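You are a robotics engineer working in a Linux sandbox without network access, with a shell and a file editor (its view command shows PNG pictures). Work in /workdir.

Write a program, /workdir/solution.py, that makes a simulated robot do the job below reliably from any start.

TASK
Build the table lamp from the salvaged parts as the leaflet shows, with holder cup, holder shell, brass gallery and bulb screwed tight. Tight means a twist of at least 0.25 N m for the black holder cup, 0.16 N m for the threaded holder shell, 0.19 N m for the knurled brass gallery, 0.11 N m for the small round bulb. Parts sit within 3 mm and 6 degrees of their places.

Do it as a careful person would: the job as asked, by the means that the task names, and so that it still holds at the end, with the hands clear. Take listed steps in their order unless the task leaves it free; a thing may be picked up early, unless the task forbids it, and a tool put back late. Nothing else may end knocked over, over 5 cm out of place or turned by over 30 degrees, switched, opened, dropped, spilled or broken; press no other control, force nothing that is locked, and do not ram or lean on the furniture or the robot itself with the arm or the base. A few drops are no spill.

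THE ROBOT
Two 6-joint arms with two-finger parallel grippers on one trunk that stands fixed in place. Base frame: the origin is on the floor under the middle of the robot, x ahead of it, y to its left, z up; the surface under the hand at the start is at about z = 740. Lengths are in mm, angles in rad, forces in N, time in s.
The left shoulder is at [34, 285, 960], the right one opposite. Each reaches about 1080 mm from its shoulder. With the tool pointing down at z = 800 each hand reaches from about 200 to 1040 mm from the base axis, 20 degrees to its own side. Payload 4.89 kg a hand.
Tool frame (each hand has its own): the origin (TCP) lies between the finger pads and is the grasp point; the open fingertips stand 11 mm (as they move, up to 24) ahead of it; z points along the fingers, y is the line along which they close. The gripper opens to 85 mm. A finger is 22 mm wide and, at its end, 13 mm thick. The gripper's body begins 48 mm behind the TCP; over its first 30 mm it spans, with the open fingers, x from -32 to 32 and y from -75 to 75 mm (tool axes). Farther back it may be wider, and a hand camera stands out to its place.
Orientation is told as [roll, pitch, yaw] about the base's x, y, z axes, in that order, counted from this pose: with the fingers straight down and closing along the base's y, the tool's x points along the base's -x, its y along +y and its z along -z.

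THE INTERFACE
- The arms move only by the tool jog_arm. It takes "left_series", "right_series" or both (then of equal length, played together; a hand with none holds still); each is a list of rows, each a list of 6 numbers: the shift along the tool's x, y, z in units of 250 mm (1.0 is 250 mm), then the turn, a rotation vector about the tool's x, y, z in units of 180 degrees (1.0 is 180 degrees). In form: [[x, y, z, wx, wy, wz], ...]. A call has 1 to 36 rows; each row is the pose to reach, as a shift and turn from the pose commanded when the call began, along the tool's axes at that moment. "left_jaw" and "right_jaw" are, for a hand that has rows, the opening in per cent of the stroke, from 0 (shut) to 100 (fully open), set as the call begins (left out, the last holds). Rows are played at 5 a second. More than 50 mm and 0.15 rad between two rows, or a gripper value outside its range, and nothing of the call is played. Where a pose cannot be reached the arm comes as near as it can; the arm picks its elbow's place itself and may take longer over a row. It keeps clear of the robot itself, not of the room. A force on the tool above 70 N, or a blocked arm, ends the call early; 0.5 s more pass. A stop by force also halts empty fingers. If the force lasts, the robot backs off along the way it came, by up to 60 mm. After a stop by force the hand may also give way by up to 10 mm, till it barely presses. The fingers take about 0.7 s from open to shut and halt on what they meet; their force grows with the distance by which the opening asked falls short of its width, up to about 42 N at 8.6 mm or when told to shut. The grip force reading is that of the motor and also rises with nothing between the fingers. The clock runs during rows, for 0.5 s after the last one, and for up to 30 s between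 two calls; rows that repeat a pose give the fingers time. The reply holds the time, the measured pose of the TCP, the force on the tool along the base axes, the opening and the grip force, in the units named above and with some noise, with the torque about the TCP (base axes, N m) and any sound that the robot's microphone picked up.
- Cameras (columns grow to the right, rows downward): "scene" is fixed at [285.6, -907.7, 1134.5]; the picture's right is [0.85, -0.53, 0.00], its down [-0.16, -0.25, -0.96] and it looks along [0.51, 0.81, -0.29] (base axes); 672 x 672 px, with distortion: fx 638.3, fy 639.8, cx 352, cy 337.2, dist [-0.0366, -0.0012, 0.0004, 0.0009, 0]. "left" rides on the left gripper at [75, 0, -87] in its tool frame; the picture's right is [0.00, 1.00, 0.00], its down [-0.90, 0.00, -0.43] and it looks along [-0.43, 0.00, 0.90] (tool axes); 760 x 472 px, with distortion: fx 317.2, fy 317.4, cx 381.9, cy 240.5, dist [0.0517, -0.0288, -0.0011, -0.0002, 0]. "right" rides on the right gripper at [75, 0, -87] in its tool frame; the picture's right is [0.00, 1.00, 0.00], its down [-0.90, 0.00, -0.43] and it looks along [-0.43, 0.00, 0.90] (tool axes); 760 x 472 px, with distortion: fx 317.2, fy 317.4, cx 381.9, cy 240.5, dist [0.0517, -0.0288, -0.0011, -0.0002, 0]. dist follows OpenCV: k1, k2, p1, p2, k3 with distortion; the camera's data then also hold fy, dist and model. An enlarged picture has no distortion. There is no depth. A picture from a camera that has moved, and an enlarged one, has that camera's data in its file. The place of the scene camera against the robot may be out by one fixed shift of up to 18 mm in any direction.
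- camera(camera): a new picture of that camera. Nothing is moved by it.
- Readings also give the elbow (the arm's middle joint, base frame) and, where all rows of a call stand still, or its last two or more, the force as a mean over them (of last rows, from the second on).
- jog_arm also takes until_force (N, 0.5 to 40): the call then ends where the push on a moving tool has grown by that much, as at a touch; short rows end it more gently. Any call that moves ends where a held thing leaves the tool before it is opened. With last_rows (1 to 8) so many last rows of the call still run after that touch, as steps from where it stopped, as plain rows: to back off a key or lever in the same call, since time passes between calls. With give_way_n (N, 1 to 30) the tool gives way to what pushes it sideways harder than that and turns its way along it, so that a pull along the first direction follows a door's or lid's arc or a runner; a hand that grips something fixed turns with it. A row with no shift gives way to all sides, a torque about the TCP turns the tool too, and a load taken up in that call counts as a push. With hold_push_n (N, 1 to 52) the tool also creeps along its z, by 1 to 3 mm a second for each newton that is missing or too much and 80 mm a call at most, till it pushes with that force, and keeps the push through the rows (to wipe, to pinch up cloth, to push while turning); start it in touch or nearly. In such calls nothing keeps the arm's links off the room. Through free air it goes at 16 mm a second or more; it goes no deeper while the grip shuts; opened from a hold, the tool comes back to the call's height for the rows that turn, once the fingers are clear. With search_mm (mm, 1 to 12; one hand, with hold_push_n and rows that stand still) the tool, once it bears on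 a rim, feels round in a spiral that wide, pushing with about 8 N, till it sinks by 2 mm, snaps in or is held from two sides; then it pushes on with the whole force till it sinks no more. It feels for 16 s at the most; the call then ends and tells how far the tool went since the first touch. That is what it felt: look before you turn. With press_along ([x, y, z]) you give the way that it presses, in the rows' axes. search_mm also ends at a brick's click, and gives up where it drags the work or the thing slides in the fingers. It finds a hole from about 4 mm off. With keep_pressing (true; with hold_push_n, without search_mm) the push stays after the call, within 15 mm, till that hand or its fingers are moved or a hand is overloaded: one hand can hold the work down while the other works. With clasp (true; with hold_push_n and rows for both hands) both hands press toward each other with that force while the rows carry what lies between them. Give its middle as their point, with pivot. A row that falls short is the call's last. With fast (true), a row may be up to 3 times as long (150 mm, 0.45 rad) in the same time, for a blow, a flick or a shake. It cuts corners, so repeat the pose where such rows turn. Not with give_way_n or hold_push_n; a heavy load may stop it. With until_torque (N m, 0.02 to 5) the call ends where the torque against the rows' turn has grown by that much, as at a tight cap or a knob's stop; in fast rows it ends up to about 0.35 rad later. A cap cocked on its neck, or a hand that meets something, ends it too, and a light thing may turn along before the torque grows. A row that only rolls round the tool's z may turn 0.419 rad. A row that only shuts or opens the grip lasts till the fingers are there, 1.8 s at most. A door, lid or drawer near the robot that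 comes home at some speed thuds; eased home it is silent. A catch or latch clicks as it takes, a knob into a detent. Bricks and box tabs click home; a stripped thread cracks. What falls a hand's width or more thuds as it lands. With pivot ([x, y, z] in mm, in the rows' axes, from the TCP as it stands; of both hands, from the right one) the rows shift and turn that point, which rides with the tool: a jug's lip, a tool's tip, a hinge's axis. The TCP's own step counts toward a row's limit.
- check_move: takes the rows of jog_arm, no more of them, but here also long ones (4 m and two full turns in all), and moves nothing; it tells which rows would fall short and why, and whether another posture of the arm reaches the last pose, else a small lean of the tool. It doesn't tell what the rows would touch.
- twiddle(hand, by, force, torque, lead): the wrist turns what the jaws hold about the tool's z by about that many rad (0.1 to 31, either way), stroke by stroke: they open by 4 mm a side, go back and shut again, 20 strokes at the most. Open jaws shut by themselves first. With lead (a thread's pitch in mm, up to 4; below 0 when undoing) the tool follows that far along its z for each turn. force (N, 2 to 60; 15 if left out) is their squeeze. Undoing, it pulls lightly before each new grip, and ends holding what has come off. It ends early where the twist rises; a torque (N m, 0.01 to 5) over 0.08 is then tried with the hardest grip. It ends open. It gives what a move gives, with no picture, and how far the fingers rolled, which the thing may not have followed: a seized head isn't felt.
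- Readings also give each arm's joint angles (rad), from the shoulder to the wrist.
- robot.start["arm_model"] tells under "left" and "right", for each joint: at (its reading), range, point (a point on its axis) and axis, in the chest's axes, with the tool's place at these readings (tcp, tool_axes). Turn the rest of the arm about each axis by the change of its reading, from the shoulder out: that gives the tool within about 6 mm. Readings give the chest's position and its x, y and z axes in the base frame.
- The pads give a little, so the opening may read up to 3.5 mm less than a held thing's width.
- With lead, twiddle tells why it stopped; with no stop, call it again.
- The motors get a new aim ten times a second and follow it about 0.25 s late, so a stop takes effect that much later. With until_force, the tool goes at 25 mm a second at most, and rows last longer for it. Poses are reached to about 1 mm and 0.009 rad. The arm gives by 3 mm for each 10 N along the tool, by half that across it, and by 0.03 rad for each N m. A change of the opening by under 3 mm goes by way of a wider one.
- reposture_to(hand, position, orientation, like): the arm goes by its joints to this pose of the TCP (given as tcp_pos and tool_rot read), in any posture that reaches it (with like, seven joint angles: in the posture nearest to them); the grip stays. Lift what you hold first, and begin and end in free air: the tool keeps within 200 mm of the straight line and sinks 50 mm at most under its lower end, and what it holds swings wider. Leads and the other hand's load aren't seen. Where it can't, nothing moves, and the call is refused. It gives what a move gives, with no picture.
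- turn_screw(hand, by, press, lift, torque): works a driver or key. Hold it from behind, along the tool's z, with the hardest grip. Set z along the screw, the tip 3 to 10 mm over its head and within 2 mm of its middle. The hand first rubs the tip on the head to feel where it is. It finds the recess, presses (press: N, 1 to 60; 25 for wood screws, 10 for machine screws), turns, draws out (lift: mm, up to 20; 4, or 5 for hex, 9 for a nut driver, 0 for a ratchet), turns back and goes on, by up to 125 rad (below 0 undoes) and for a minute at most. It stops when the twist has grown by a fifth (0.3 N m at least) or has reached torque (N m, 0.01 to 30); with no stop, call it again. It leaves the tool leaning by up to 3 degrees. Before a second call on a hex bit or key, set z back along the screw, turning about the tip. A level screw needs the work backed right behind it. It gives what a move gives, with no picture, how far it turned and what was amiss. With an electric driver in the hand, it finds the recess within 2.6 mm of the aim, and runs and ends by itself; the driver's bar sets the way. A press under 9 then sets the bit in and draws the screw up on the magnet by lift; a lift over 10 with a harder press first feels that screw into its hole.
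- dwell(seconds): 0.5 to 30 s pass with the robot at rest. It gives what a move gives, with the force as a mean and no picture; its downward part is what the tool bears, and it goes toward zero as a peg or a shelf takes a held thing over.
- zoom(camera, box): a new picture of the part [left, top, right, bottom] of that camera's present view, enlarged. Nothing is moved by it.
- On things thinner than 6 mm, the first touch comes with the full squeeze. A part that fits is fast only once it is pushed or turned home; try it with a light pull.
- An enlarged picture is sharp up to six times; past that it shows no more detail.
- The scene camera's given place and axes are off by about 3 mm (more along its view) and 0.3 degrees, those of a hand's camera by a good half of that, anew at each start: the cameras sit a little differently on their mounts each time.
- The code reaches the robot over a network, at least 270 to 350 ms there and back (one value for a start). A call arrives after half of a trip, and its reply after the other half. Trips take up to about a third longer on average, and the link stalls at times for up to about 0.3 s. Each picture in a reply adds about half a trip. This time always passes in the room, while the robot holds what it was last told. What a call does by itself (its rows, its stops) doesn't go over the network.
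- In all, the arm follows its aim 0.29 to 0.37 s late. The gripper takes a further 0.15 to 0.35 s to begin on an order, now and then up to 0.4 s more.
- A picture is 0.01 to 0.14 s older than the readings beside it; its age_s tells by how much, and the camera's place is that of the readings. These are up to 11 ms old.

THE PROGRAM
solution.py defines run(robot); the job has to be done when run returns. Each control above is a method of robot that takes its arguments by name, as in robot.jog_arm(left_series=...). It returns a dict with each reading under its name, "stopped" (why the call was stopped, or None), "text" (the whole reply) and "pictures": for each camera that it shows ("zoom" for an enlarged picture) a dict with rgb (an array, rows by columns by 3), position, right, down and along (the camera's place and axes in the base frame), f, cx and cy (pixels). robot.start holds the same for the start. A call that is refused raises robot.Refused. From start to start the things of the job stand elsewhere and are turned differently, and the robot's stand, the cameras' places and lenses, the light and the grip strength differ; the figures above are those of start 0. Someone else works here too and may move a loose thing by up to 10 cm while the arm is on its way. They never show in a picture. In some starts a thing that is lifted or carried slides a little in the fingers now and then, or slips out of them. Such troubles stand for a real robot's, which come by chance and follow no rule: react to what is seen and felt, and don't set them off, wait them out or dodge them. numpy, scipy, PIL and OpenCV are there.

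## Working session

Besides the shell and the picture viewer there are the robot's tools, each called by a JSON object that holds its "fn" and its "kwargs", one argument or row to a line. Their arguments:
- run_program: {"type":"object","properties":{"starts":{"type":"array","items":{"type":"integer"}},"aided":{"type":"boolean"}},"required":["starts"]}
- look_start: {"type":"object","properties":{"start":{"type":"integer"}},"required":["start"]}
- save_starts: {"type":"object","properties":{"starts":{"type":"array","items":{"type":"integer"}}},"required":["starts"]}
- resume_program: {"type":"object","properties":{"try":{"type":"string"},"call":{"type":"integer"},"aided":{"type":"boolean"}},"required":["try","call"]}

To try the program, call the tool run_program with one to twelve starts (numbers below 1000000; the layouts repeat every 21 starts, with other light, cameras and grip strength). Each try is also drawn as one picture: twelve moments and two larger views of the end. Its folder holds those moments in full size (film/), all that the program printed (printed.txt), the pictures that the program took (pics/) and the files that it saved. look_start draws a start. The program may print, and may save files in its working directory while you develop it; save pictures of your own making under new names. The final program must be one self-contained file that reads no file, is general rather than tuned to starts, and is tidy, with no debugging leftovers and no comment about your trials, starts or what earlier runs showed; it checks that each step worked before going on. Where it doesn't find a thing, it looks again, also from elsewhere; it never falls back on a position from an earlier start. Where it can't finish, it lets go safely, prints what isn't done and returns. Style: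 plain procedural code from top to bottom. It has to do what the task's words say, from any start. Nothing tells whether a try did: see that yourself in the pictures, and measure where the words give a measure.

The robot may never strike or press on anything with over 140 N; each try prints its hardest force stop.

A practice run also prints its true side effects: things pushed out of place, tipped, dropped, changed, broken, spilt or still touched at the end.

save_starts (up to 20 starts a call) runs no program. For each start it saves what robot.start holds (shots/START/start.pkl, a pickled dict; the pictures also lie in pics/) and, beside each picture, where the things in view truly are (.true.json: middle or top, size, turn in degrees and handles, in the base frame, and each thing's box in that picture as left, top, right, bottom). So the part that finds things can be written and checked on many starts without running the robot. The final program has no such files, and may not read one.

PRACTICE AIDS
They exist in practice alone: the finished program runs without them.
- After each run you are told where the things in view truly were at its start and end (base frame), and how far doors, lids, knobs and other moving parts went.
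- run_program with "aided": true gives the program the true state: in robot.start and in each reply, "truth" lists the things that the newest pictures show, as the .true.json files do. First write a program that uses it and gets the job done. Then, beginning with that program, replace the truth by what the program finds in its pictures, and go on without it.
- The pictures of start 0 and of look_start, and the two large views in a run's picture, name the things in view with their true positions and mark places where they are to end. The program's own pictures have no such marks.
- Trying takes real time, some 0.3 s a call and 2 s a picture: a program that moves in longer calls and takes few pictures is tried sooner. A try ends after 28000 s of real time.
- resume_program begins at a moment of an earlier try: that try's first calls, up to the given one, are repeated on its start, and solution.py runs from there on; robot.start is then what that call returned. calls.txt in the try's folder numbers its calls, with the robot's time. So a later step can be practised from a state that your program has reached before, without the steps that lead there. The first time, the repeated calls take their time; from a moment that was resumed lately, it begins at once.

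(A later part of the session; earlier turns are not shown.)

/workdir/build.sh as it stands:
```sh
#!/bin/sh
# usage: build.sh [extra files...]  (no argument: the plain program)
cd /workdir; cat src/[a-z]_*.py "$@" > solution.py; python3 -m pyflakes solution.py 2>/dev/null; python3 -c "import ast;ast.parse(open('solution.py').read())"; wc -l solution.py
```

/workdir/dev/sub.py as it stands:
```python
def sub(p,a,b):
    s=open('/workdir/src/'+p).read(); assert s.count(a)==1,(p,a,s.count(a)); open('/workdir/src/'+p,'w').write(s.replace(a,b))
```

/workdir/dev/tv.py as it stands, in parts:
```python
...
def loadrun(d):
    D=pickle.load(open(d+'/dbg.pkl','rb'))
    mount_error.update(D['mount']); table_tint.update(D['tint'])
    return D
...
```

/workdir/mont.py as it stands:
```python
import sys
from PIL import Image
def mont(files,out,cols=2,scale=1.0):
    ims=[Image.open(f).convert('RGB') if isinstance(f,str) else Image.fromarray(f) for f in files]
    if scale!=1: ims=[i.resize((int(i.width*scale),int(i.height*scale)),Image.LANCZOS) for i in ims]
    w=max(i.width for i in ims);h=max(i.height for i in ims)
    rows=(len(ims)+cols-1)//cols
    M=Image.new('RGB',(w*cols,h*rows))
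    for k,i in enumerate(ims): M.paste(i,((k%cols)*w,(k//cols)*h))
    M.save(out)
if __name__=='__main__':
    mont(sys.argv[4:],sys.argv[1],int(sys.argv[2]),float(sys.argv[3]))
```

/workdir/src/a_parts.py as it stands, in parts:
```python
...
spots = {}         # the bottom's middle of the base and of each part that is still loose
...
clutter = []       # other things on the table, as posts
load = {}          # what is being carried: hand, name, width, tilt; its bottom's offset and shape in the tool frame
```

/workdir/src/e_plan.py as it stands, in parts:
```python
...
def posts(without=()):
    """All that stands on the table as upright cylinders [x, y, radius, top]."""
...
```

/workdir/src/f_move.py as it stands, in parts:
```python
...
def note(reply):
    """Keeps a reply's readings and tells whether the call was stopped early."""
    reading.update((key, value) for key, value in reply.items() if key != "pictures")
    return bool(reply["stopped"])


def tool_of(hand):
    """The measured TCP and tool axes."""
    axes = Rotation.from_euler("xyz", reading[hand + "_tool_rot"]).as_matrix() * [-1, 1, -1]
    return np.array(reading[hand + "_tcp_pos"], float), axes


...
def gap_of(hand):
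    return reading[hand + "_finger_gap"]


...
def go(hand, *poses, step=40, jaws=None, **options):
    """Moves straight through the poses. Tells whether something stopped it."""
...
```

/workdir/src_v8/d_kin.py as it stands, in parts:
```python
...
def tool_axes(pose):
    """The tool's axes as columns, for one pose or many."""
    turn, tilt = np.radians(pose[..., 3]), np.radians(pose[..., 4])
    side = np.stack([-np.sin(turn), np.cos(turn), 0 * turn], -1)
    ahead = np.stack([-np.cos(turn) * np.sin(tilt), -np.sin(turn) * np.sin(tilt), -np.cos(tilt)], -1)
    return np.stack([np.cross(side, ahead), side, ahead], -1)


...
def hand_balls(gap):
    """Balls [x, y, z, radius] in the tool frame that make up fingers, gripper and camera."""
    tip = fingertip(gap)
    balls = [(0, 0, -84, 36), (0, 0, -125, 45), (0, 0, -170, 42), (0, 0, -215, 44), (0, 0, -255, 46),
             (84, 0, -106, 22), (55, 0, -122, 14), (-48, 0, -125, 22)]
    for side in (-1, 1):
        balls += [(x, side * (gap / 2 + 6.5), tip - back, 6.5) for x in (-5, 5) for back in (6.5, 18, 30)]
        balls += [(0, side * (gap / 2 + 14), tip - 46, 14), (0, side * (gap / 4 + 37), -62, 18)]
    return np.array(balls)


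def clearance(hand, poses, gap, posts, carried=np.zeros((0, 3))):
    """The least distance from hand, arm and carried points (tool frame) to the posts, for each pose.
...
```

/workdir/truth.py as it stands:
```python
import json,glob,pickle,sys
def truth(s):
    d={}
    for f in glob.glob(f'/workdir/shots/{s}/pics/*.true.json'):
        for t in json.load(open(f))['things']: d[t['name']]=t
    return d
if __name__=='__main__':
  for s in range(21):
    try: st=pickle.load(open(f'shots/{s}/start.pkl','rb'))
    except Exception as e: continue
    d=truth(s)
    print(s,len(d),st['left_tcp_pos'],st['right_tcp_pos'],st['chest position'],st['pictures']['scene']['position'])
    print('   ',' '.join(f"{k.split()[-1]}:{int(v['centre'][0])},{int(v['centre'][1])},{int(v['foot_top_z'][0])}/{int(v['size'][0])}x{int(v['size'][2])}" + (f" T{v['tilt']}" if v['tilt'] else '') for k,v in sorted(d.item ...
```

{"fn": "run_program", "kwargs": {
  "starts": [0,2,3,4],
  "aided": true
}}

```text
start 0: the program ran to its end; ended at 1098 s after 457 calls; force stops 0; side effects: none; picture: runs/036_start0/film.png
truly, at the start (base frame, mm): cast iron lamp base middle [823.0, -72.0, 816.0], turned -95.0 degrees; brass foot cup middle [749.0, 319.0, 746.0], turned 39.0 degrees; turned oak barrel middle [665.0, -306.0, 752.0], turned 100.0 degrees; brown reel insulator middle [726.0, 192.0, 754.0], turned -59.0 degrees; white porcelain disc middle [725.0, -197.0, 747.0], turned -7.0 degrees; green glazed ball middle [618.0, -41.0, 754.0], turned 66.0 degrees; brass neck sleeve middle [651.0, -177.0, 747.0], turned -59.0 degrees; porcelain holder insert middle [816.0, -354.0, 753.0], turned -23.0 degrees; cream glass shade middle [701.0, -484.0, 780.0], turned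 -121.0 degrees; black holder cup middle [778.0, -278.0, 754.0], turned 74.0 degrees; threaded holder shell middle [854.0, 147.0, 759.0], turned -60.0 degrees; knurled brass gallery middle [904.0, -454.0, 748.0], turned 14.0 degrees; small round bulb middle [711.0, -22.0, 776.0], turned 88.0 degrees
truly, at the end (base frame, mm): cast iron lamp base middle [823.0, -72.0, 816.0], turned -95.0 degrees; brass foot cup middle [749.0, 319.0, 746.0], turned 39.0 degrees; turned oak barrel middle [665.0, -306.0, 752.0], turned 100.0 degrees; brown reel insulator middle [701.0, 181.0, 754.0], turned 36.0 degrees; white porcelain disc middle [725.0, -197.0, 747.0], turned -7.0 degrees; green glazed ball middle [618.0, -41.0, 754.0], turned 66.0 degrees; brass neck sleeve middle [680.0, -121.0, 747.0], turned -168.0 degrees; porcelain holder insert middle [816.0, -354.0, 753.0], turned -23.0 degrees; cream glass shade middle [879.0, -219.0, 780.0], turned 128.0 degrees; black holder cup middle [761.0, 79.0, 754.0], turned 109.0 degrees; threaded holder shell middle [854.0, 147.0, 759.0], turned -60.0 degrees; knurled brass gallery middle [904.0, -454.0, 748.0], turned 14.0 degrees; small round bulb middle [695.0, 0.0, 776.0], turned 94.0 degrees
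shade steps 3 doubtful False endgrip tried True true tilt 180 err [ 0.7 -0.6  0. ]
holder cup steps 3 doubtful False endgrip tried True true tilt 0 err [-0.6 -0.6  0. ]
reel steps 4 doubtful False endgrip tried True true tilt 0 err [-0.8 -0.5  0. ]
sleeve steps 3 doubtful False endgrip tried True true tilt 0 err [-0.3  0.   0. ]
bulb steps 3 doubtful False endgrip tried True true tilt 0 err [-0.4  0.1  0. ]
MB 173 built 0 sim 1098 real 946

start 2: the program ran to its end; ended at 1490 s after 615 calls; force stops 0; side effects: none; picture: runs/036_start2/film.png
truly, at the start (base frame, mm): cast iron lamp base middle [840.0, -153.0, 816.0], turned -106.0 degrees; brass foot cup middle [602.0, -87.0, 746.0], turned 43.0 degrees; turned oak barrel middle [844.0, -507.0, 752.0], turned 137.0 degrees; brown reel insulator middle [828.0, 136.0, 754.0], turned -65.0 degrees; white porcelain disc middle [857.0, -417.0, 747.0], turned -78.0 degrees; green glazed ball middle [688.0, -36.0, 754.0], turned 101.0 degrees; brass neck sleeve middle [710.0, -172.0, 747.0], turned 128.0 degrees; porcelain holder insert middle [660.0, -403.0, 753.0], turned -114.0 degrees; cream glass shade middle [630.0, -261.0, 780.0], turned -58.0 degrees; black holder cup middle [737.0, -285.0, 754.0], turned 102.0 degrees; threaded holder shell middle [707.0, 196.0, 759.0], turned -85.0 degrees; knurled brass gallery middle [742.0, -547.0, 748.0], turned 150.0 degrees; small round bulb middle [719.0, 42.0, 776.0], turned 19.0 degrees
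truly, at the end (base frame, mm): cast iron lamp base middle [840.0, -153.0, 816.0], turned -106.0 degrees; brass foot cup middle [602.0, -87.0, 746.0], turned 43.0 degrees; turned oak barrel middle [844.0, -507.0, 752.0], turned 137.0 degrees; brown reel insulator middle [820.0, 100.0, 754.0], turned 45.0 degrees; white porcelain disc middle [857.0, -417.0, 747.0], turned -78.0 degrees; green glazed ball middle [688.0, -36.0, 754.0], turned 101.0 degrees; brass neck sleeve middle [721.0, -79.0, 747.0], turned -157.0 degrees; porcelain holder insert middle [660.0, -403.0, 753.0], turned -114.0 degrees; cream glass shade middle [641.0, -220.0, 780.0], turned -58.0 degrees; black holder cup middle [760.0, -300.0, 754.0], turned -134.0 degrees; threaded holder shell middle [707.0, 196.0, 759.0], turned -85.0 degrees; knurled brass gallery middle [742.0, -547.0, 748.0], turned 150.0 degrees; small round bulb middle [680.0, 83.0, 776.0], turned -58.0 degrees
Trying again: the left arm was stopped on its way: None
shade steps 4 doubtful False endgrip tried True true tilt 0 err [-0.2 -0.4  0. ]
holder cup steps 3 doubtful False endgrip tried True true tilt 0 err [0.3 0.7 0. ]
reel steps 4 doubtful False endgrip tried True true tilt 0 err [-0.5  0.7  0. ]
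Trying again: something is in the way of the sleeve
sleeve steps 3 doubtful False endgrip tried True true tilt 180 err [ 0.1 -0.2  0. ]
bulb steps 5 doubtful False endgrip tried True true tilt 0 err [-0.9  0.3  0. ]
MB 200 built 0 sim 1490 real 1305

start 3: the program ran to its end; ended at 1039 s after 418 calls; force stops 0; side effects: none; picture: runs/036_start3/film.png
truly, at the start (base frame, mm): cast iron lamp base middle [718.0, -187.0, 816.0], turned -86.0 degrees; brass foot cup middle [762.0, 83.0, 746.0], turned -170.0 degrees; turned oak barrel middle [767.0, -518.0, 752.0], turned 31.0 degrees; brown reel insulator middle [889.0, 197.0, 754.0], turned 49.0 degrees; white porcelain disc middle [860.0, -278.0, 747.0], turned -126.0 degrees; green glazed ball middle [876.0, -158.0, 754.0], turned 116.0 degrees; brass neck sleeve middle [609.0, -25.0, 747.0], turned 31.0 degrees; porcelain holder insert middle [757.0, -449.0, 753.0], turned -173.0 degrees; cream glass shade middle [663.0, -382.0, 780.0], turned -149.0 degrees; black holder cup middle [591.0, -124.0, 754.0], turned -26.0 degrees; threaded holder shell middle [737.0, 196.0, 759.0], turned 157.0 degrees; knurled brass gallery middle [790.0, -365.0, 748.0], turned -72.0 degrees; small round bulb middle [716.0, -22.0, 776.0], turned -10.0 degrees; wooden bulb stand middle [880.0, -10.0, 751.0], turned -90.0 degrees
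truly, at the end (base frame, mm): cast iron lamp base middle [718.0, -187.0, 816.0], turned -86.0 degrees; brass foot cup middle [762.0, 84.0, 746.0], turned -170.0 degrees; turned oak barrel middle [767.0, -518.0, 752.0], turned 31.0 degrees; brown reel insulator middle [880.0, 119.0, 754.0], turned -117.0 degrees; white porcelain disc middle [860.0, -278.0, 747.0], turned -126.0 degrees; green glazed ball middle [876.0, -158.0, 754.0], turned 116.0 degrees; brass neck sleeve middle [660.0, 60.0, 747.0], turned -16.0 degrees; porcelain holder insert middle [757.0, -449.0, 753.0], turned -173.0 degrees; cream glass shade middle [660.0, -340.0, 780.0], turned -155.0 degrees; black holder cup middle [800.0, -18.0, 754.0], turned -20.0 degrees; threaded holder shell middle [737.0, 196.0, 759.0], turned 157.0 degrees; knurled brass gallery middle [790.0, -365.0, 748.0], turned -72.0 degrees; small round bulb middle [681.0, -41.0, 776.0], turned -70.0 degrees
shade steps 3 doubtful False endgrip tried True true tilt 0 err [0.5 0.3 0. ]
holder cup steps 3 doubtful False endgrip tried True true tilt 0 err [-0.4 -0.5  0. ]
reel steps 3 doubtful False endgrip tried True true tilt 0 err [-0.4 -0.7  0. ]
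sleeve steps 3 doubtful False endgrip tried True true tilt 0 err [-0.2 -0.7  0. ]
bulb steps 3 doubtful False endgrip tried True true tilt 0 err [0.2 0.3 0. ]
MB 220 built 0 sim 1039 real 879

start 4: the program ran to its end; ended at 1156 s after 477 calls; force stops 0; side effects: none; picture: runs/036_start4/film.png
truly, at the start (base frame, mm): cast iron lamp base middle [731.0, -30.0, 816.0], turned -177.0 degrees; brass foot cup middle [791.0, 132.0, 746.0], turned -126.0 degrees; turned oak barrel middle [682.0, 107.0, 752.0], turned -47.0 degrees; brown reel insulator middle [859.0, 3.0, 754.0], turned 0.0 degrees; white porcelain disc middle [775.0, -408.0, 747.0], turned -88.0 degrees; green glazed ball middle [610.0, -105.0, 754.0], turned -18.0 degrees; brass neck sleeve middle [689.0, 224.0, 747.0], turned -108.0 degrees; porcelain holder insert middle [848.0, -250.0, 753.0], turned -124.0 degrees; cream glass shade middle [833.0, -168.0, 780.0], turned -48.0 degrees; black holder cup middle [742.0, -272.0, 754.0], turned -12.0 degrees; threaded holder shell middle [663.0, 380.0, 759.0], turned 71.0 degrees; knurled brass gallery middle [864.0, -357.0, 748.0], turned -151.0 degrees; small round bulb middle [824.0, 262.0, 776.0], turned -162.0 degrees
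truly, at the end (base frame, mm): cast iron lamp base middle [731.0, -30.0, 816.0], turned -177.0 degrees; brass foot cup middle [791.0, 132.0, 746.0], turned -126.0 degrees; turned oak barrel middle [682.0, 107.0, 752.0], turned -47.0 degrees; brown reel insulator middle [835.0, 46.0, 754.0], turned -144.0 degrees; white porcelain disc middle [775.0, -408.0, 747.0], turned -88.0 degrees; green glazed ball middle [610.0, -105.0, 754.0], turned -18.0 degrees; brass neck sleeve middle [720.0, 221.0, 747.0], turned -22.0 degrees; porcelain holder insert middle [848.0, -250.0, 753.0], turned -124.0 degrees; cream glass shade middle [901.0, -121.0, 780.0], turned 54.0 degrees; black holder cup middle [761.0, -181.0, 754.0], turned -6.0 degrees; threaded holder shell middle [663.0, 380.0, 759.0], turned 71.0 degrees; knurled brass gallery middle [864.0, -357.0, 748.0], turned -151.0 degrees; small round bulb middle [841.0, 279.0, 776.0], turned 167.0 degrees
shade steps 3 doubtful False endgrip tried True true tilt 0 err [-0.8  0.1  0. ]
holder cup steps 3 doubtful False endgrip tried True true tilt 0 err [-0.1  0.5  0. ]
reel steps 4 doubtful False endgrip tried True true tilt 180 err [-0.4  0.4  0. ]
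sleeve steps 3 doubtful False endgrip tried True true tilt 0 err [-0.6  0.3  0. ]
bulb steps 3 doubtful False endgrip tried True true tilt 0 err [-1.3 -0.   0. ]
MB 194 built 0 sim 1156 real 975
```

```bash
cd /workdir && grep -n "EXC" runs/036_start2/log.txt; n=$(grep -n "EXC" runs/036_start2/log.txt | head -1 | cut -d: -f1); sed -n "$((n-14)),$((n+8))p" runs/036_start2/log.txt | cut -c1-220; echo ......; n=$(grep -n "EXC" runs/036_start2/log.txt | tail -1 | cut -d: -f1); sed -n "$((n-22)),$((n+14))p" runs/036_start2/log.txt | cut -c1-220
```

```text
149: 232.9   EXC RuntimeError('the left arm was stopped on its way: None') 
622: 978.4    EXC RuntimeError('something is in the way of the sleeve') 
 214.9   > set_down (([ 640. -220.  740.], [ 640. -240.  740.], [ 640. -260.  740.], [ 640. -280.  740.], [ 900. -300.  740.], [ 640. -300.  740.], [ 840. -300.  740.], [  
 216.4        #91 l 2  [ 662.7 -202.2  794.9 -130.6  -34.9] F [ 0.7  0.6 -1.3] Tz 0.02 gap 57.6  
 216.4          T shade [ 645. -223.  751.] tilt 90 yaw -41.0  inhand [-15.6   0.1  25.4]
 220.2        #92 l 14  [ 631.6 -227.   857.5 -140.    54.8] F [-0.1 -0.9 -0.6] Tz -0.02 gap 57.6  
 220.2          T shade [ 640. -220.  790.] tilt 0 yaw -58.0  inhand [-16.2   0.   24.8]
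 221.3        #93 l 1 until_force=8 [ 631.7 -226.9  857.1 -140.1   55.1] F [ 0.3 -0.5 -0.3] Tz -0.01 gap 57.6  
 226.1        #94 l 20 until_force=6 [ 632.  -227.7  807.7 -140.1   55.4] F [0.3 0.  0.5] Tz 0.04 gap 57.6 ose now lies on the row's line, as far along as the tool got 
 226.1          T shade [ 641. -220.  740.] tilt 0 yaw -58.0  inhand [-16.1  -0.3  25.5]
 226.1    > let_go (left, 819.50)  
 227.7         #95 l 1 left_jaw=81.88 [ 631.9 -227.7  807.7 -140.1   55.4] F [0.3 0.1 0. ] Tz -0.01 gap 70.4  
 229.2         #96 l 3  [ 603.  -251.5  833.4 -140.1   55.2] F [ 0.6 -0.4  0.6] Tz -0.03 gap 70.4  
 230.4         #97 l 1  [ 602.8 -251.3  845.2 -140.1   55.2] F [-0.6 -0.8  0. ] Tz -0.02 gap 70.4  
 230.4  > stand_up (shade)  
 232.9       #98 l 16 left_jaw=100.0 [ 604.5 -249.5  951.8 -139.7   53.4] F [-0.1  0.2 -0.3] Tz -0.01 gap 85.1  
 232.9   EXC RuntimeError('the left arm was stopped on its way: None') 
 232.9  > make_safe ()  
 234.0       #99 l 1 left_jaw=100.0 [ 604.8 -249.6  951.7 -139.7   53.4] F [ 0.   0.5 -0.5] Tz 0.01 gap 85.1  
 235.2       #100 l 1 until_force=6 [ 604.8 -249.6  951.8 -139.7   53.4] F [-0.9 -0.1  0.8] Tz 0.01 gap 85.1  
 236.3       #101 r 1 right_jaw=100.0 [ 480.1 -480.2 1099.1    0.1    0.2] F [-0.3 -0.9 -0.3] Tz -0.01 gap 85.2  
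 237.5       #102 r 1 until_force=6 [ 480.1 -480.2 1099.1    0.1    0.2] F [0.1 0.4 0.2] Tz -0.01 gap 85.2  
 237.5  > survey ((barrel, shell, disc, reel, holder cup, base, bulb, gallery, sleeve, ball, foot cup, insert, shade))  
 242.0       #103 l 15 left_jaw=100.0 [ 779.5  239.7 1080.  -130.1   29.9] F [ 0.4  0.7 -0.8] Tz 0.04 gap 85.1  
 243.1       #104 l 1 until_force=8 [ 779.8  240.3 1079.3 -130.2   30. ] F [0.  0.4 0. ] Tz 0.0 gap 85.1  
......
 952.8       #402 r 3 until_force=8 [ 716.1 -148.   837.4  131.1  -35. ] F [ 0.   0.7 -0.3] Tz 0.01 gap 40.4  
 954.1       #403 r 2  [ 716.1 -148.2  795.3  131.1  -35.1] F [-0.2  0.5 -0.3] Tz 0.01 gap 40.4  
 954.1   > close_on (right, sleeve, [ 716.4 -147.3  767.9  131.4  -35. ], [ 700.4 -129.1  750.9   65.1   60.9   -2.7], 89.19, False)  
 956.1        #404 r 1 until_force=8 [ 716.4 -146.6  769.6  131.6  -34.9] F [ 0.5 -0.3 -0.3] Tz -0.02 gap 40.4  
 957.2        #405 r 1  [ 717.3 -147.   768.5  131.1  -35.2] F [-0.4  0.   0.7] Tz 0.0 gap 40.4  
 958.3        #406 r 1  [ 715.9 -147.9  767.8  131.6  -34.9] F [-1.2  0.2  0.3] Tz 0.01 gap 40.4  
 959.5        #407 r 1  [ 716.4 -146.9  767.7  131.6  -35.1] F [-0.2  0.1 -0.3] Tz 0.03 gap 40.4  
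 961.2        #408 r 1 right_jaw=0.0 [ 717.3 -147.5  767.9  131.1  -35.1] F [-0.4  0.2  0.5] Tz 0.01 gap 21.6  
 961.2          T sleeve [ 706. -134.  737.] tilt 90 yaw 42.0  inhand [-4.7 -0.3 24. ]
 961.2   < close_on True
 961.2   > set_down (([780. -20. 740.], [760. -60. 740.], [ 700. -140.  740.], [780. -40. 740.], [ 700. -120.  740.], [740. -80. 740.], [760. -40. 740.], [800. -20. 740.]  
 962.7        #409 r 2  [ 716.3 -147.   782.6  131.1  -35.1] F [ 0.2 -0.2 -0.4] Tz 0.0 gap 21.6  
 962.7          T sleeve [ 705. -134.  752.] tilt 90 yaw 42.0  inhand [-4.   0.  24.3]
 968.0        #410 r 20  [ 720.8 -174.7  815.5   41.     0.3] F [ 0.6 -0.2  0.2] Tz 0.01 gap 21.6  
 968.0          T sleeve [ 724. -172.  777.] tilt 125 yaw -41.0  inhand [-4.3 -0.  24.5]
 973.1        #411 r 21  [ 727.5 -158.6  816.   -90.1    6.5] F [ 0.  -0.4  0.9] Tz 0.0 gap 21.6  
 973.1          T sleeve [ 728. -160.  777.] tilt 131 yaw -171.0  inhand [-4.1  0.3 23.7]
 975.9        #412 r 8  [779.1 -36.3 815.7 -90.   54.5] F [-0.3  0.2 -0.1] Tz -0.03 gap 21.6  
 975.9          T sleeve [779. -19. 791.] tilt 179 yaw -167.0  inhand [-4.4 -0.1 24.4]
 977.0        #413 r 1 until_force=8 [779.9 -36.2 815.3 -90.3  54.4] F [-2.2  0.6  0.3] Tz -0.13 gap 21.6  
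 978.4        #414 r 20 until_force=6 [779.8 -36.3 812.9 -90.2  54.3] F [-0.2  0.   0.1] Tz -0.02 gap 21.6 ose now lies on the row's line, as far along as the tool got 
 978.4          T sleeve [780. -19. 788.] tilt 179 yaw -167.0  inhand [-4.4  0.1 24.5]
 978.4    EXC RuntimeError('something is in the way of the sleeve') 
 978.4  > make_safe ()  
 978.4   > set_down (([840.  40. 740.], [720. -80. 740.], [ 740. -100.  740.], [860.  40. 740.], [ 720. -100.  740.], [760.  80. 740.], [ 740. -120.  740.], [ 700. -100.   
 980.0        #415 r 2  [779.7 -36.3 827.7 -90.4  54.6] F [-3.8  1.1 -3.1] Tz -0.37 gap 21.6  
 980.0          T sleeve [780. -19. 803.] tilt 179 yaw -167.0  inhand [-4.4  0.3 24.4]
 981.8        #416 r 4  [724.2 -98.  816.6 -79.6  54. ] F [ 0.8  1.  -0.3] Tz 0.02 gap 21.6  
 981.8          T sleeve [721. -81. 792.] tilt 179 yaw -157.0  inhand [-4.1 -0.  24.3]
 982.9        #417 r 1 until_force=8 [722.4 -95.8 814.4 -80.1  53.9] F [-0.7  0.5 -0.6] Tz -0.02 gap 21.6  
 982.9          T sleeve [720. -79. 789.] tilt 179 yaw -157.0  inhand [-4.9  0.6 24.5]
 987.8        #418 r 20 until_force=6 [723.4 -96.2 764.6 -80.1  54.3] F [-0.5 -1.   0.7] Tz 0.0 gap 21.6 ose now lies on the row's line, as far along as the tool got 
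 987.8          T sleeve [721. -79. 740.] tilt 180 yaw -157.0  inhand [-4.2  0.4 24.4]
 987.8    > let_go (right, 754.00)  
 989.3         #419 r 1 right_jaw=39.53 [723.3 -96.1 764.6 -80.1  54.3] F [-0.4  0.1 -0.9] Tz 0.02 gap 33.6  
 990.9         #420 r 3  [ 730.4 -132.   791.3  -80.1   54.2] F [ 0.2 -0.1  0. ] Tz 0.05 gap 33.6  
 992.0         #421 r 1  [ 729.3 -131.9  790.3  -80.    54.3] F [-0.2  0.1  0. ] Tz 0.03 gap 33.6  
```

```bash
cd /workdir && python3 - <<'E'
import cv2,glob,numpy as np
fs=sorted(glob.glob('runs/036_start2/film/*.png')); print(len(fs),[f.split('/')[-1] for f in fs]); 
im=cv2.imread('start0/pics/000_scene.png'); print(im.shape)
cv2.imwrite('pics/x.png',cv2.resize(im[150:480,0:330],None,fx=3,fy=3,interpolation=cv2.INTER_CUBIC))
E
```

```text
12 ['00_0s.png', '01_37s.png', '02_105s.png', '03_158s.png', '04_233s.png', '05_337s.png', '06_521s.png', '07_715s.png', '08_885s.png', '09_1036s.png', '10_1277s.png', '11_1490s.png']
(672, 672, 3)
```

View /workdir/runs/036_start2/film.png

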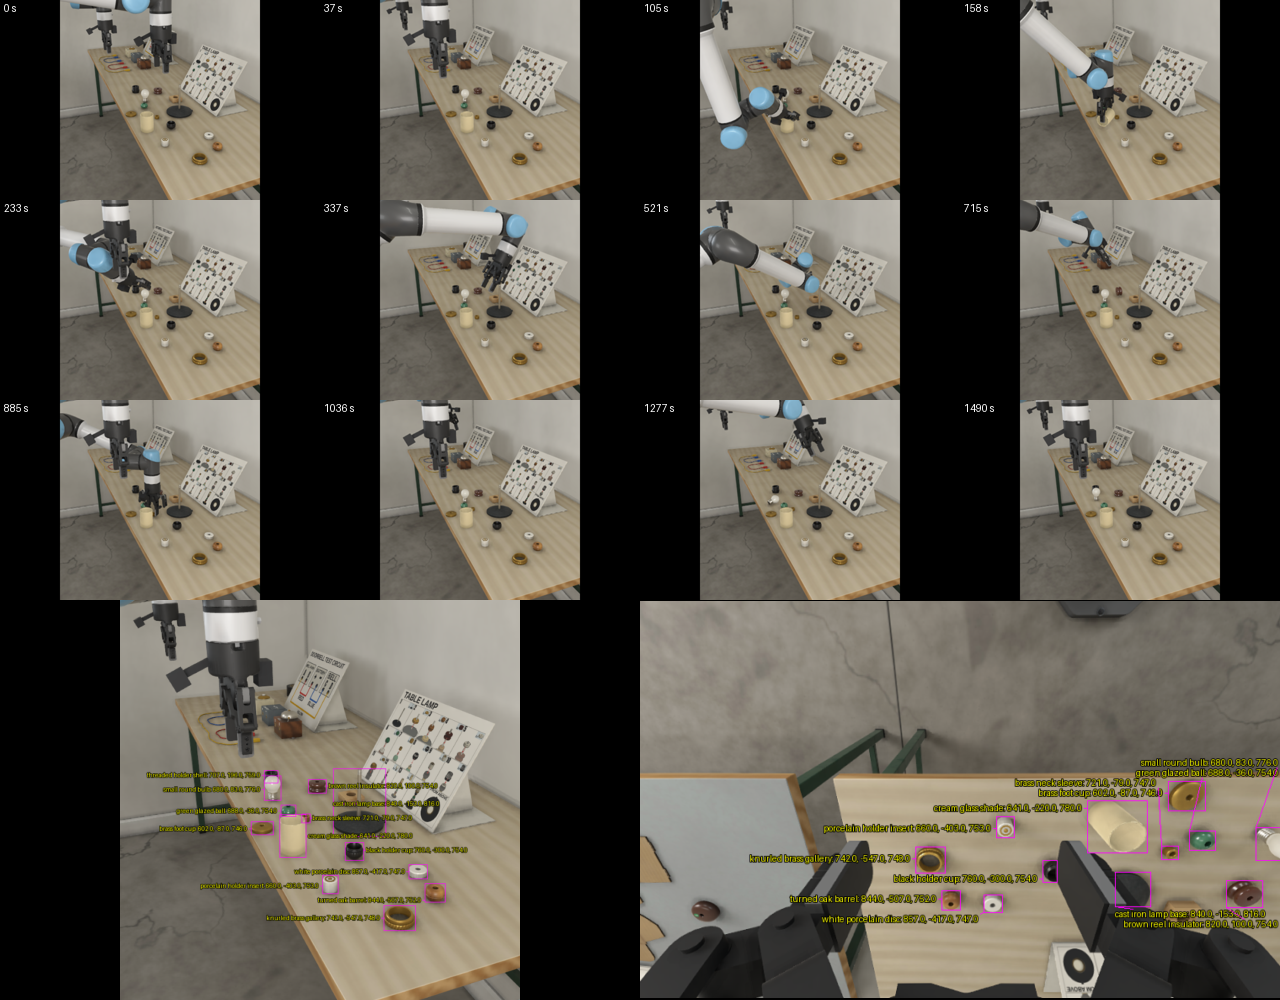

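```bash
cd /workdir && cat > dev/t23.py <<'E'
exec(open('/workdir/dev/tv.py').read())
D=loadrun('runs/036_start2')
p=[p for p in D['pics'] if 900<p['time']<978][-1]
spots.update(p['spots']); print(p['time'],spots['base'],p['T']['base'])
clutter[:]=D['clutter']
for pose in ([779.9,-36.2,815.3,-90.3,54.4],[779.7,-36.3,827.7,-90.4,54.6],[779.9,-36.2,765.3,-90.3,54.4]):
    pose=np.array(pose)
    print(clearance('right',pose[None],21.6,posts(without=['sleeve'])),clearance('right',pose[None],40,posts(without=['sleeve'])))
    ax=tool_axes(pose); print([(np.r_[spots['base'][:2],z]-pose[:3])@ax for z in (892,860,830)])
E
python3 dev/t23.py; grep -n "base" runs/036_start2/log.txt | grep " T " | cut -c1-150
```

```text
932.8 [ 837.73 -152.03  740.  ] (array([ 838.08, -152.45,  740.  ]), 0)
[10.06] [10.06]
[array([  -4.89,   58.43, -138.59]), array([ -30.91,   58.43, -119.96]), array([ -55.3 ,   58.43, -102.49])]
[10.94] [10.94]
[array([ -14.39,   58.84, -131.25]), array([ -40.48,   58.84, -112.72]), array([-64.93,  58.84, -95.34])]
[10.06] [10.06]
[array([  35.77,   58.43, -167.69]), array([   9.75,   58.43, -149.06]), array([ -14.64,   58.43, -131.6 ])]
```

```bash
cd /workdir && python3 - <<'E'
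import cv2,glob,numpy as np
fs=sorted(glob.glob('runs/036_start2/film/*.png'))
T=[]
for k,(x,y) in ((11,(80,0)),(5,(260,80)),(10,(280,0)),(8,(220,170))):
    im=cv2.imread(fs[k]); h,w=im.shape[:2]; im=im[:,(w-h)//2:(w+h)//2]; s=h/672
    t=im[int(y*s):int((y+240)*s),int(x*s):int((x+240)*s)]
    T.append((255*(cv2.resize(t,(500,500),interpolation=cv2.INTER_CUBIC)/255)**.6).astype(np.uint8))
cv2.imwrite('pics/x.png',np.vstack([np.hstack(T[:2]),np.hstack(T[2:])]))
E
```

```text
(no output)
```

View /workdir/pics/x.png

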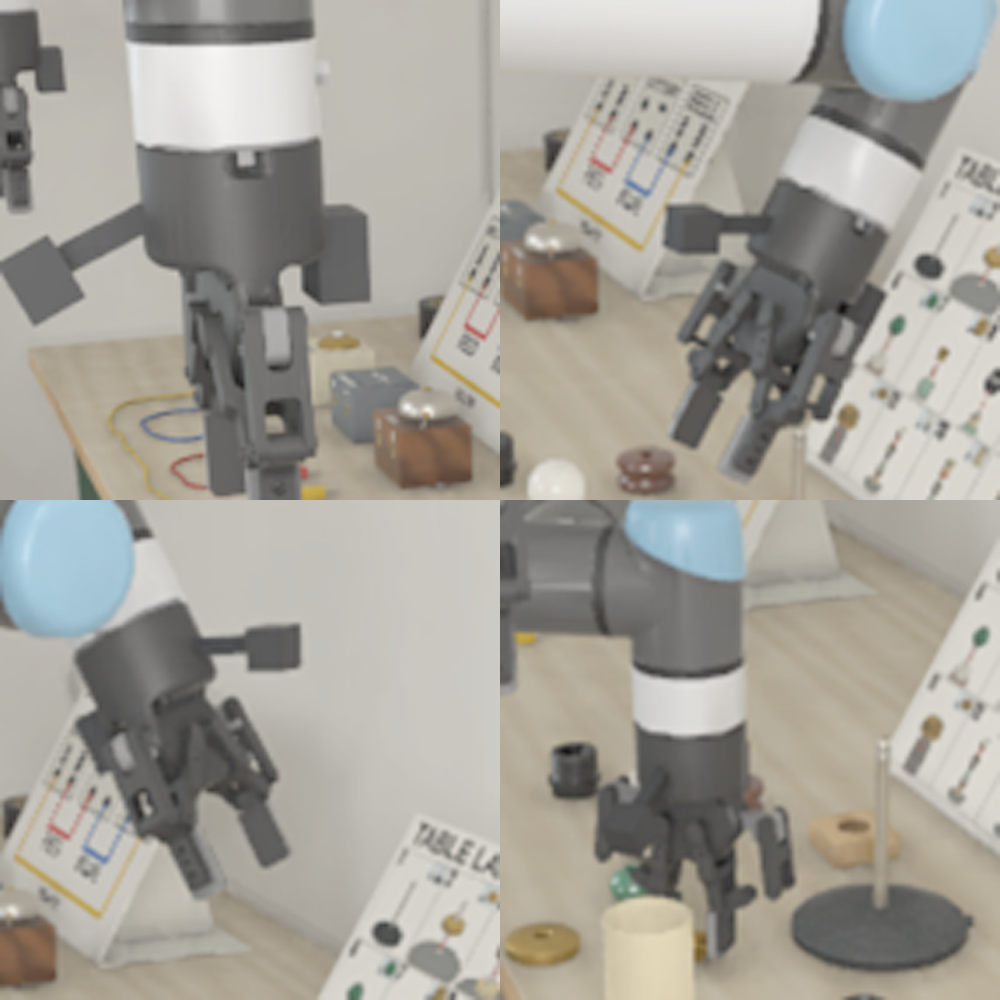

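```bash
cd /workdir && ls shots/2 runs/036_start2/pics | head -20; grep -E "^ *(33[0-9]|127[0-9])\.[0-9] +#[0-9]+ [lr] " runs/036_start2/log.txt | cut -c1-130; python3 -c "
import cv2;print(cv2.imread('runs/036_start2/film/05_337s.png').shape)"
```

```text
runs/036_start2/pics:
000_left.json
000_left.png
000_right.json
000_right.png
000_scene.json
000_scene.png
007_left.json
007_left.png
011_left.json
011_left.png
015_left.json
015_left.png
019_left.json
019_left.png
023_left.json
023_left.png
031_right.json
031_right.png
035_right.json
 336.7       #145 r 20 right_jaw=68.47 [ 721.4 -289.2  951.9    6.2   30.5] F [-0.8  0.5 -0.5] Tz 0.0 gap 58.2  
 339.1       #146 r 7 right_jaw=68.47 [ 736.1 -291.2  951.6  -30.    49.9] F [-0.2  0.5 -0.4] Tz -0.03 gap 58.2  
1270.9       #536 l 1 until_force=8 [ 479.   479.8 1099.4    0.2   -0.1] F [-0.2  0.2  0.3] Tz 0.02 gap 85.3  
1275.9       #537 r 20 right_jaw=100.0 [ 764.  -251.2 1081.1  123.5   28.6] F [ 0.1 -0.1  0. ] Tz -0.01 gap 85.2  
1277.0       #538 r 1 right_jaw=100.0 [ 780.  -240.6 1079.8  129.8   29.9] F [-0.3 -0.5 -0.2] Tz 0.0 gap 85.2  
1278.2       #539 r 1 until_force=8 [ 780.3 -239.5 1080.2  130.3   29.9] F [ 0.4 -1.3  0.4] Tz 0.01 gap 85.2  
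(400, 640, 3)
```

```bash
cd /workdir && cat > dev/e18.py <<'E'


# ======== experiment: the hand seen by the scene camera from all sides ========
def _exp(r):
    global robot
    robot=r; note(r.start); out=[]
    for turn in (-32,58,-122):
        go('right',np.array([600,-420,1000,turn,0.]))
        p=r.zoom(camera='scene',box=[200,90,500,390])['pictures']['zoom']
        out.append((p,tool_of('right'),gap_of('right')))
    _pk.dump(out,open('hand.pkl','wb'))
_run=_exp
E
./build.sh dev/instr.py dev/e18.py
```

```text
1463 solution.py
```

{"fn": "run_program", "kwargs": {
  "starts": [0],
  "aided": true
}}

```text
start 0: the program ran to its end; ended at 15 s after 7 calls; force stops 0; side effects: none; picture: runs/037_start0/film.png
truly, at the start (base frame, mm): cast iron lamp base middle [823.0, -72.0, 816.0], turned -95.0 degrees; brass foot cup middle [749.0, 319.0, 746.0], turned 39.0 degrees; turned oak barrel middle [665.0, -306.0, 752.0], turned 100.0 degrees; brown reel insulator middle [726.0, 192.0, 754.0], turned -59.0 degrees; white porcelain disc middle [725.0, -197.0, 747.0], turned -7.0 degrees; green glazed ball middle [618.0, -41.0, 754.0], turned 66.0 degrees; brass neck sleeve middle [651.0, -177.0, 747.0], turned -59.0 degrees; porcelain holder insert middle [816.0, -354.0, 753.0], turned -23.0 degrees; cream glass shade middle [701.0, -484.0, 780.0], turned -121.0 degrees; black holder cup middle [778.0, -278.0, 754.0], turned 74.0 degrees; threaded holder shell middle [854.0, 147.0, 759.0], turned -60.0 degrees; knurled brass gallery middle [904.0, -454.0, 748.0], turned 14.0 degrees; small round bulb middle [711.0, -22.0, 776.0], turned 88.0 degrees
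truly, at the end (base frame, mm): cast iron lamp base middle [823.0, -72.0, 816.0], turned -95.0 degrees; brass foot cup middle [749.0, 319.0, 746.0], turned 39.0 degrees; turned oak barrel middle [665.0, -306.0, 752.0], turned 100.0 degrees; brown reel insulator middle [726.0, 192.0, 754.0], turned -59.0 degrees; white porcelain disc middle [725.0, -197.0, 747.0], turned -7.0 degrees; green glazed ball middle [618.0, -41.0, 754.0], turned 66.0 degrees; brass neck sleeve middle [651.0, -177.0, 747.0], turned -59.0 degrees; porcelain holder insert middle [816.0, -354.0, 753.0], turned -23.0 degrees; cream glass shade middle [701.0, -484.0, 780.0], turned -121.0 degrees; black holder cup middle [778.0, -278.0, 754.0], turned 74.0 degrees; threaded holder shell middle [854.0, 147.0, 759.0], turned -60.0 degrees; knurled brass gallery middle [904.0, -454.0, 748.0], turned 14.0 degrees; small round bulb middle [711.0, -22.0, 776.0], turned 88.0 degrees
MB 97 built 0 sim 14 real 14
```

```bash
cd /workdir && cat > dev/t24.py <<'E'
exec(open('/workdir/dev/tv.py').read())
out=pickle.load(open('runs/037_start0/hand.pkl','rb')); T=[]
for p,(tcp,axes),gap in out:
    im=(255*(p['rgb'][...,::-1]/255)**.6).astype(np.uint8).copy()
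    A=np.array([p['right'],p['down'],p['along']])
    def pr(q):
        c=(tcp+np.atleast_2d(q)@axes.T-p['position'])@A.T
        return c[:,:2]/c[:,2:]*p['f']+[p['cx'],p['cy']],p['f']/c[:,2]
    for b in hand_balls(gap):
        if b[3]>13:
            (u,),(s,)=pr(b[:3]); cv2.circle(im,tuple(u.astype(int).tolist()),int(b[3]*s),(0,0,255),1)
    T.append(im)
print(T[0].shape); cv2.imwrite('pics/x.png',np.hstack(T))
E
python3 dev/t24.py
```

```text
(672, 672, 3)
```

View /workdir/pics/x.png

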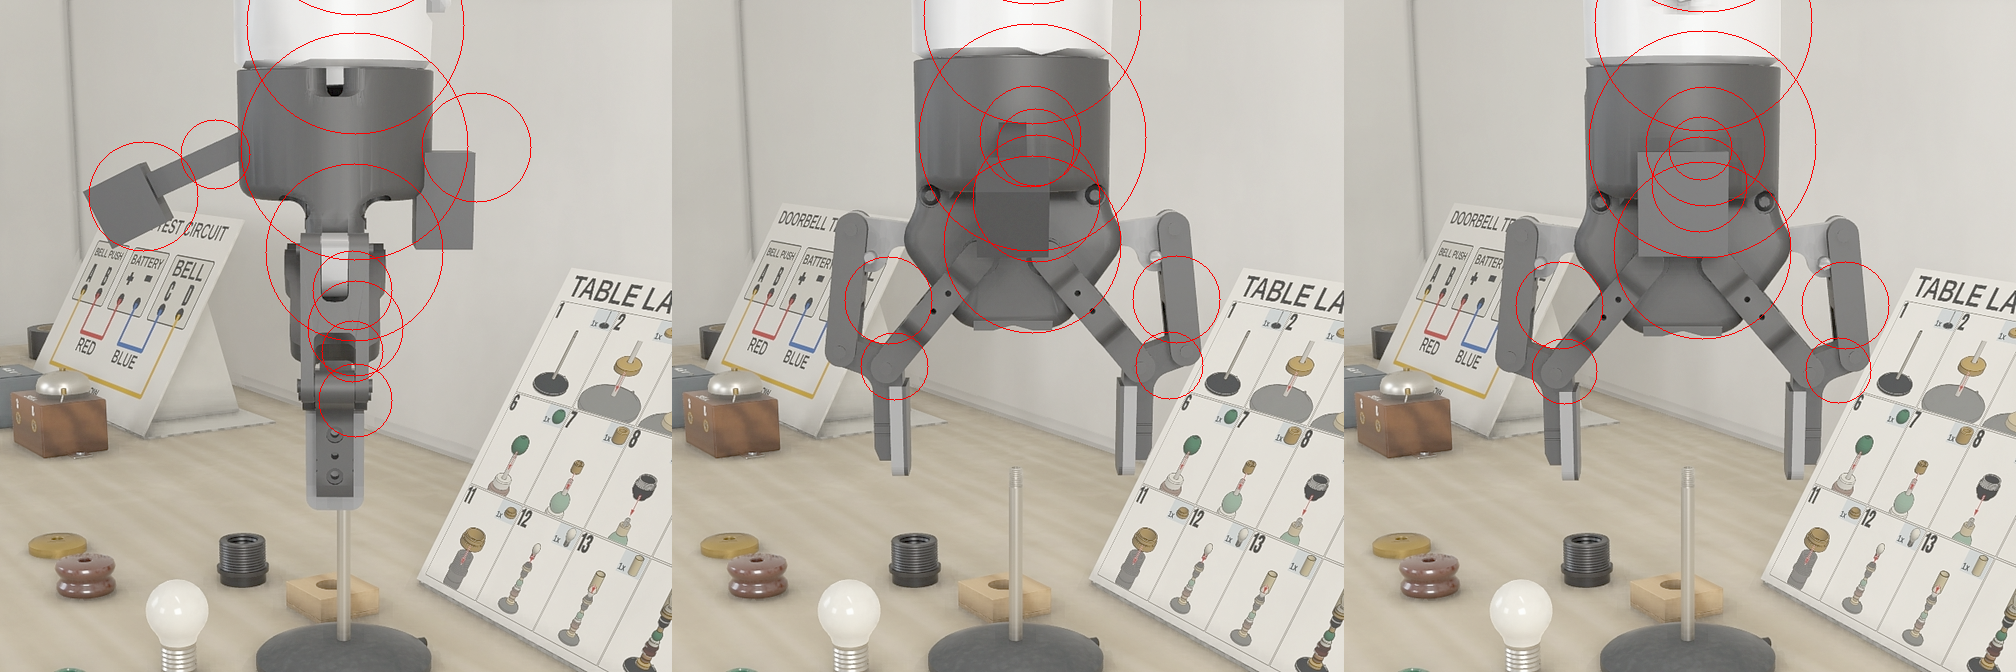

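```bash
cd /workdir && cat dev/t6.py | head -50 && python3 - <<'E'
exec(open('dev/sub.py').read())
sub('d_kin.py',"(84, 0, -106, 22), (55, 0, -122, 14), (-48, 0, -125, 22)]","(84, 0, -106, 22), (55, 0, -122, 14), (-34, 0, -104, 24)]")
sub('d_kin.py',"""(0, side * (gap / 4 + 37), -62, 18)]
""","""(0, side * (gap / 4 + 37), -62, 18)]
        balls += [(0, side * (gap / 6 + 44), -84, 15), (-12, side * 23, -120, 32)]
""")
E
(export OMP_NUM_THREADS=1 OPENBLAS_NUM_THREADS=1; timeout 500 python3 dev/t6.py 0 0 0 1 2 3 4 5 6 7 8 9 > /tmp/a.txt 2>&1 & timeout 500 python3 dev/t6.py 0 0 10 11 12 13 14 15 16 17 18 19 20 > /tmp/b.txt 2>&1; wait); cut -c1-200 /tmp/a.txt /tmp/b.txt
```

```text
# planner on the surveyed layouts, with the real clutter; with a number: that many random layouts on each table
import tv
from tv import *
reading.update(left_tcp_pos=[480,480,1100],right_tcp_pos=[480,-480,1100],left_tool_rot=[0,0,0],right_tool_rot=[0,0,0],left_finger_gap=85,right_finger_gap=85)
P={h:parking(h) for h in HANDS}; tv.pose_of=lambda h:P[h].copy()
def go(hand,*poses,jaws=None,**k):
    for p in steps_through([P[hand],*poses],20)[::2]:
        if load.get('hand')==hand and p[0]<front[0]: out.append('OFFTABLE'); break
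    P[hand]=unwound(hand,poses[-1]); 
    if jaws: reading[hand+'_finger_gap']=jaws
    return False
def set_jaws(hand,gap): reading[hand+'_finger_gap']=gap or PARTS[cur[0]]['width']
cur=[0]; front=[0]
def still(name,view): cur[0]=name; return True
def lower():
    P[load['hand']][2]-=load_spot()[2]-TABLE-PARTS[load['name']]['seat']; out.append('%s:%s%d'%(load['name'][:4],load['hand'][0],load['tilt'])); return True
_sd=tv.set_down
def set_down(places):
    n=load['name']; old=load_spot(); t='<%s %s%d'%(n,load['hand'][0],load['tilt']); _sd(places); out.append(t+' %s>'%(spots[n]-old)[:2].round())
tv.go=go; tv.set_jaws=set_jaws; tv.still_there=still; tv.look=lambda *a:0; tv.measure_load=lambda:0; tv.lower_onto_lamp=lower; tv.set_down=set_down
_lg=tv.let_go
def let_go(hand,level):
    name=load["name"]
    if name=='base': out.append('<slide %s%d %s>'%(hand[0],load['tilt'],spots['base'][:2].round()))
    _lg(hand,level)
tv.let_go=let_go
tv.stand_up=lambda n:doubtful.discard(n)
tv.tool_of=lambda h:(P[h][:3].copy(),tool_axes(P[h])); tv.fit_outline=lambda n,v,s,*a,**k:(s,1); tv.survey=lambda *a:0
def screw(name):
    m,hand=plan_screwing(name,spots['base']); part=PARTS[name]
    over = holding_pose(grip_offset(name,0), spots["base"] + UP * (part["rest"] + height(name) + 12 - part["tips"][0]), 0, 0); over[3] = 160 - arm_at(hand, over)[1]
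    travel(hand,over); out.append('(%s%.0f)'%(hand[0],m))
    if m<0: raise LookupError('screw')
tv.screw_tight=screw; tv.seen_on_lamp=lambda n:0.0
def explain(n):
    f=lambda:[round(plan_pick(h,n,spots[n],t)[0],1) for h in HANDS for t in (0,20,35,50,60)]
    print('  pick',f(),'alone',supposing({o:NOWHERE for o in spots if o!=n},f))
    print('  near',[(o,(spots[o]-spots[n])[:2].round().tolist()) for o in spots if o!=n and np.linalg.norm(spots[o]-spots[n])<260])
    C=np.array(clutter); d=np.linalg.norm(C[:,:2]-spots[n][:2],axis=1); print('  clutter',[(*(c[:2]-spots[n][:2]).round().astype(int).tolist(),int(c[3]-TABLE)) for c in C[np.argsort(d)[:5]]])
def cell_of(spot): return tuple(np.clip(np.round((spot[:2] - GRID[0, 0]) / CELL), 0, np.array(GRID.shape[:2]) - 1).astype(int))
import os; ONLY=eval(os.environ.get('ONLY','[]'))
N=int(sys.argv[1]); rng=np.random.default_rng(int(sys.argv[2]))
for s in map(int,sys.argv[3:]):
    if s in STARTS: V,T=load_survey(s); calibrate_cameras(V,dict(T))
    else: D=loadrun([d for d in sorted(glob.glob('../runs/01[348]_*')+glob.glob('../runs/020_*')) if int(d.split('start')[1])%21==s][-1]); V=[vw(p) for p in D['pics'][:10]]; T={NAMES[k]:tspot(t) for k,t in truth(s).items() if k in NAMES}
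    spots.clear(); spots.update(T); map_clutter(V); front[0]=GRID[(table_room>0).any(1).argmax(),0,0]-16
    for k in range(N+1):
        spots.clear(); built.clear(); load.clear(); out=[]; t=time.time(); slow=0; doubtful.clear()
        if k==0: spots.update(T)
        else:
0 0 <|> 33s (step 2)
Traceback (most recent call last):
  File "/workdir/dev/t6.py", line 45, in <module>
    else: D=loadrun([d for d in sorted(glob.glob('../runs/01[348]_*')+glob.glob('../runs/020_*')) if int(d.split('start')[1])%21==s][-1]); V=[vw(p) for p in D['pics'][:10]]; T={NAMES[k]:tspot(t) for k
                    ~~~~~~~~~~~~~~~~~~~~~~~~~~~~~~~~~~~~~~~~~~~~~~~~~~~~~~~~~~~~~~~~~~~~~~~~~~~~~~~~~~~~~~~~~~~~~~~~~~~~~~~~~~~~~~~~^^^^
IndexError: list index out of range
Traceback (most recent call last):
  File "/workdir/dev/t6.py", line 45, in <module>
    else: D=loadrun([d for d in sorted(glob.glob('../runs/01[348]_*')+glob.glob('../runs/020_*')) if int(d.split('start')[1])%21==s][-1]); V=[vw(p) for p in D['pics'][:10]]; T={NAMES[k]:tspot(t) for k
                    ~~~~~~~~~~~~~~~~~~~~~~~~~~~~~~~~~~~~~~~~~~~~~~~~~~~~~~~~~~~~~~~~~~~~~~~~~~~~~~~~~~~~~~~~~~~~~~~~~~~~~~~~~~~~~~~~^^^^
IndexError: list index out of range
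```

```bash
cd /workdir/dev; (export OMP_NUM_THREADS=1 OPENBLAS_NUM_THREADS=1; timeout 560 python3 t6.py 0 0 1 2 3 4 5 6 7 8 9 10 > /tmp/a.txt 2>&1 & timeout 560 python3 t6.py 0 0 11 12 13 14 15 16 17 18 19 20 > /tmp/b.txt 2>&1; wait); cut -c1-200 /tmp/a.txt /tmp/b.txt; sed -n 50,80p t6.py
```

```text
1 0 <|> 32s (step 2)
2 0 <|> 22s (step 1)
3 0 <|> 19s (step 1)
4 0 <|> 21s (step 1)
5 0 <ball l0 [-58.   9.]> <slide l0 [816.  72.]> <|> 27s (step 3)
6 0 <|> 17s (step 1)
7 0 <slide l0 [832. 104.]> <shade r35 [-48.   5.]> <|> 27s (step 9)
8 0 <|> 25s (step 1)
9 0 <|> 19s (step 1)
10 0 <slide l0 [800.  40.]> <|> 21s (step 1)
11 0 <|> 29s (step 2)
12 0 <|> 17s (step 1)
13 0 <|> 20s (step 1)
14 0 <|> 25s (step 1)
15 0 <|> 19s (step 1)
16 0 <slide r0 [ 832. -104.]> <|> 16s (step 2)
17 0 <|> 21s (step 1)
18 0 <|> 19s (step 1)
19 0 <|> 18s (step 1)
20 0 <|> 23s (step 1)
        else:
            while 1:
                spots['base']=T['base']+[rng.uniform(-30,70),rng.uniform(-60,60),0]
                if table_room[cell_of(spots['base'])]>70: break
            for n in list(PARTS)[1:]:
                while 1:
                    p=np.array([rng.uniform(front[0]+35,front[0]+400),T['base'][1]+rng.uniform(-450,450),TABLE])
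                    if table_room[cell_of(p)]>radius(n)+5 and all(np.linalg.norm(p-q)>radius(n)+radius(m)+32 for m,q in spots.items()) and np.hypot(p[0]-34,abs(p[1])-285)<1080: break
                spots[n]=p
        for h in HANDS: P[h]=parking(h)
        if ONLY and (s,k) not in ONLY: continue
        try:
            for n in list(PARTS)[1:]:
                for _ in range(12):
                    t1=time.time(); done=prepare(n); slow=max(slow,time.time()-t1)
                    if done: break
                else: out.append('<PREPLOOP>')
            out.append('<|>')
            for n in list(PARTS)[1:]:
                for _ in range(12):
                    t1=time.time(); done=advance(n); slow=max(slow,time.time()-t1)
                    if done: break
                else: raise LookupError('loop')
        except Exception as e: out.append('FAIL %r %s'%(e,spots.get(n))); explain(n) if ONLY else 0
        print(s,k,' '.join(o for o in out if o[0] in '<F'),'%.0fs (step %.0f)'%(time.time()-t,slow),flush=True)
```

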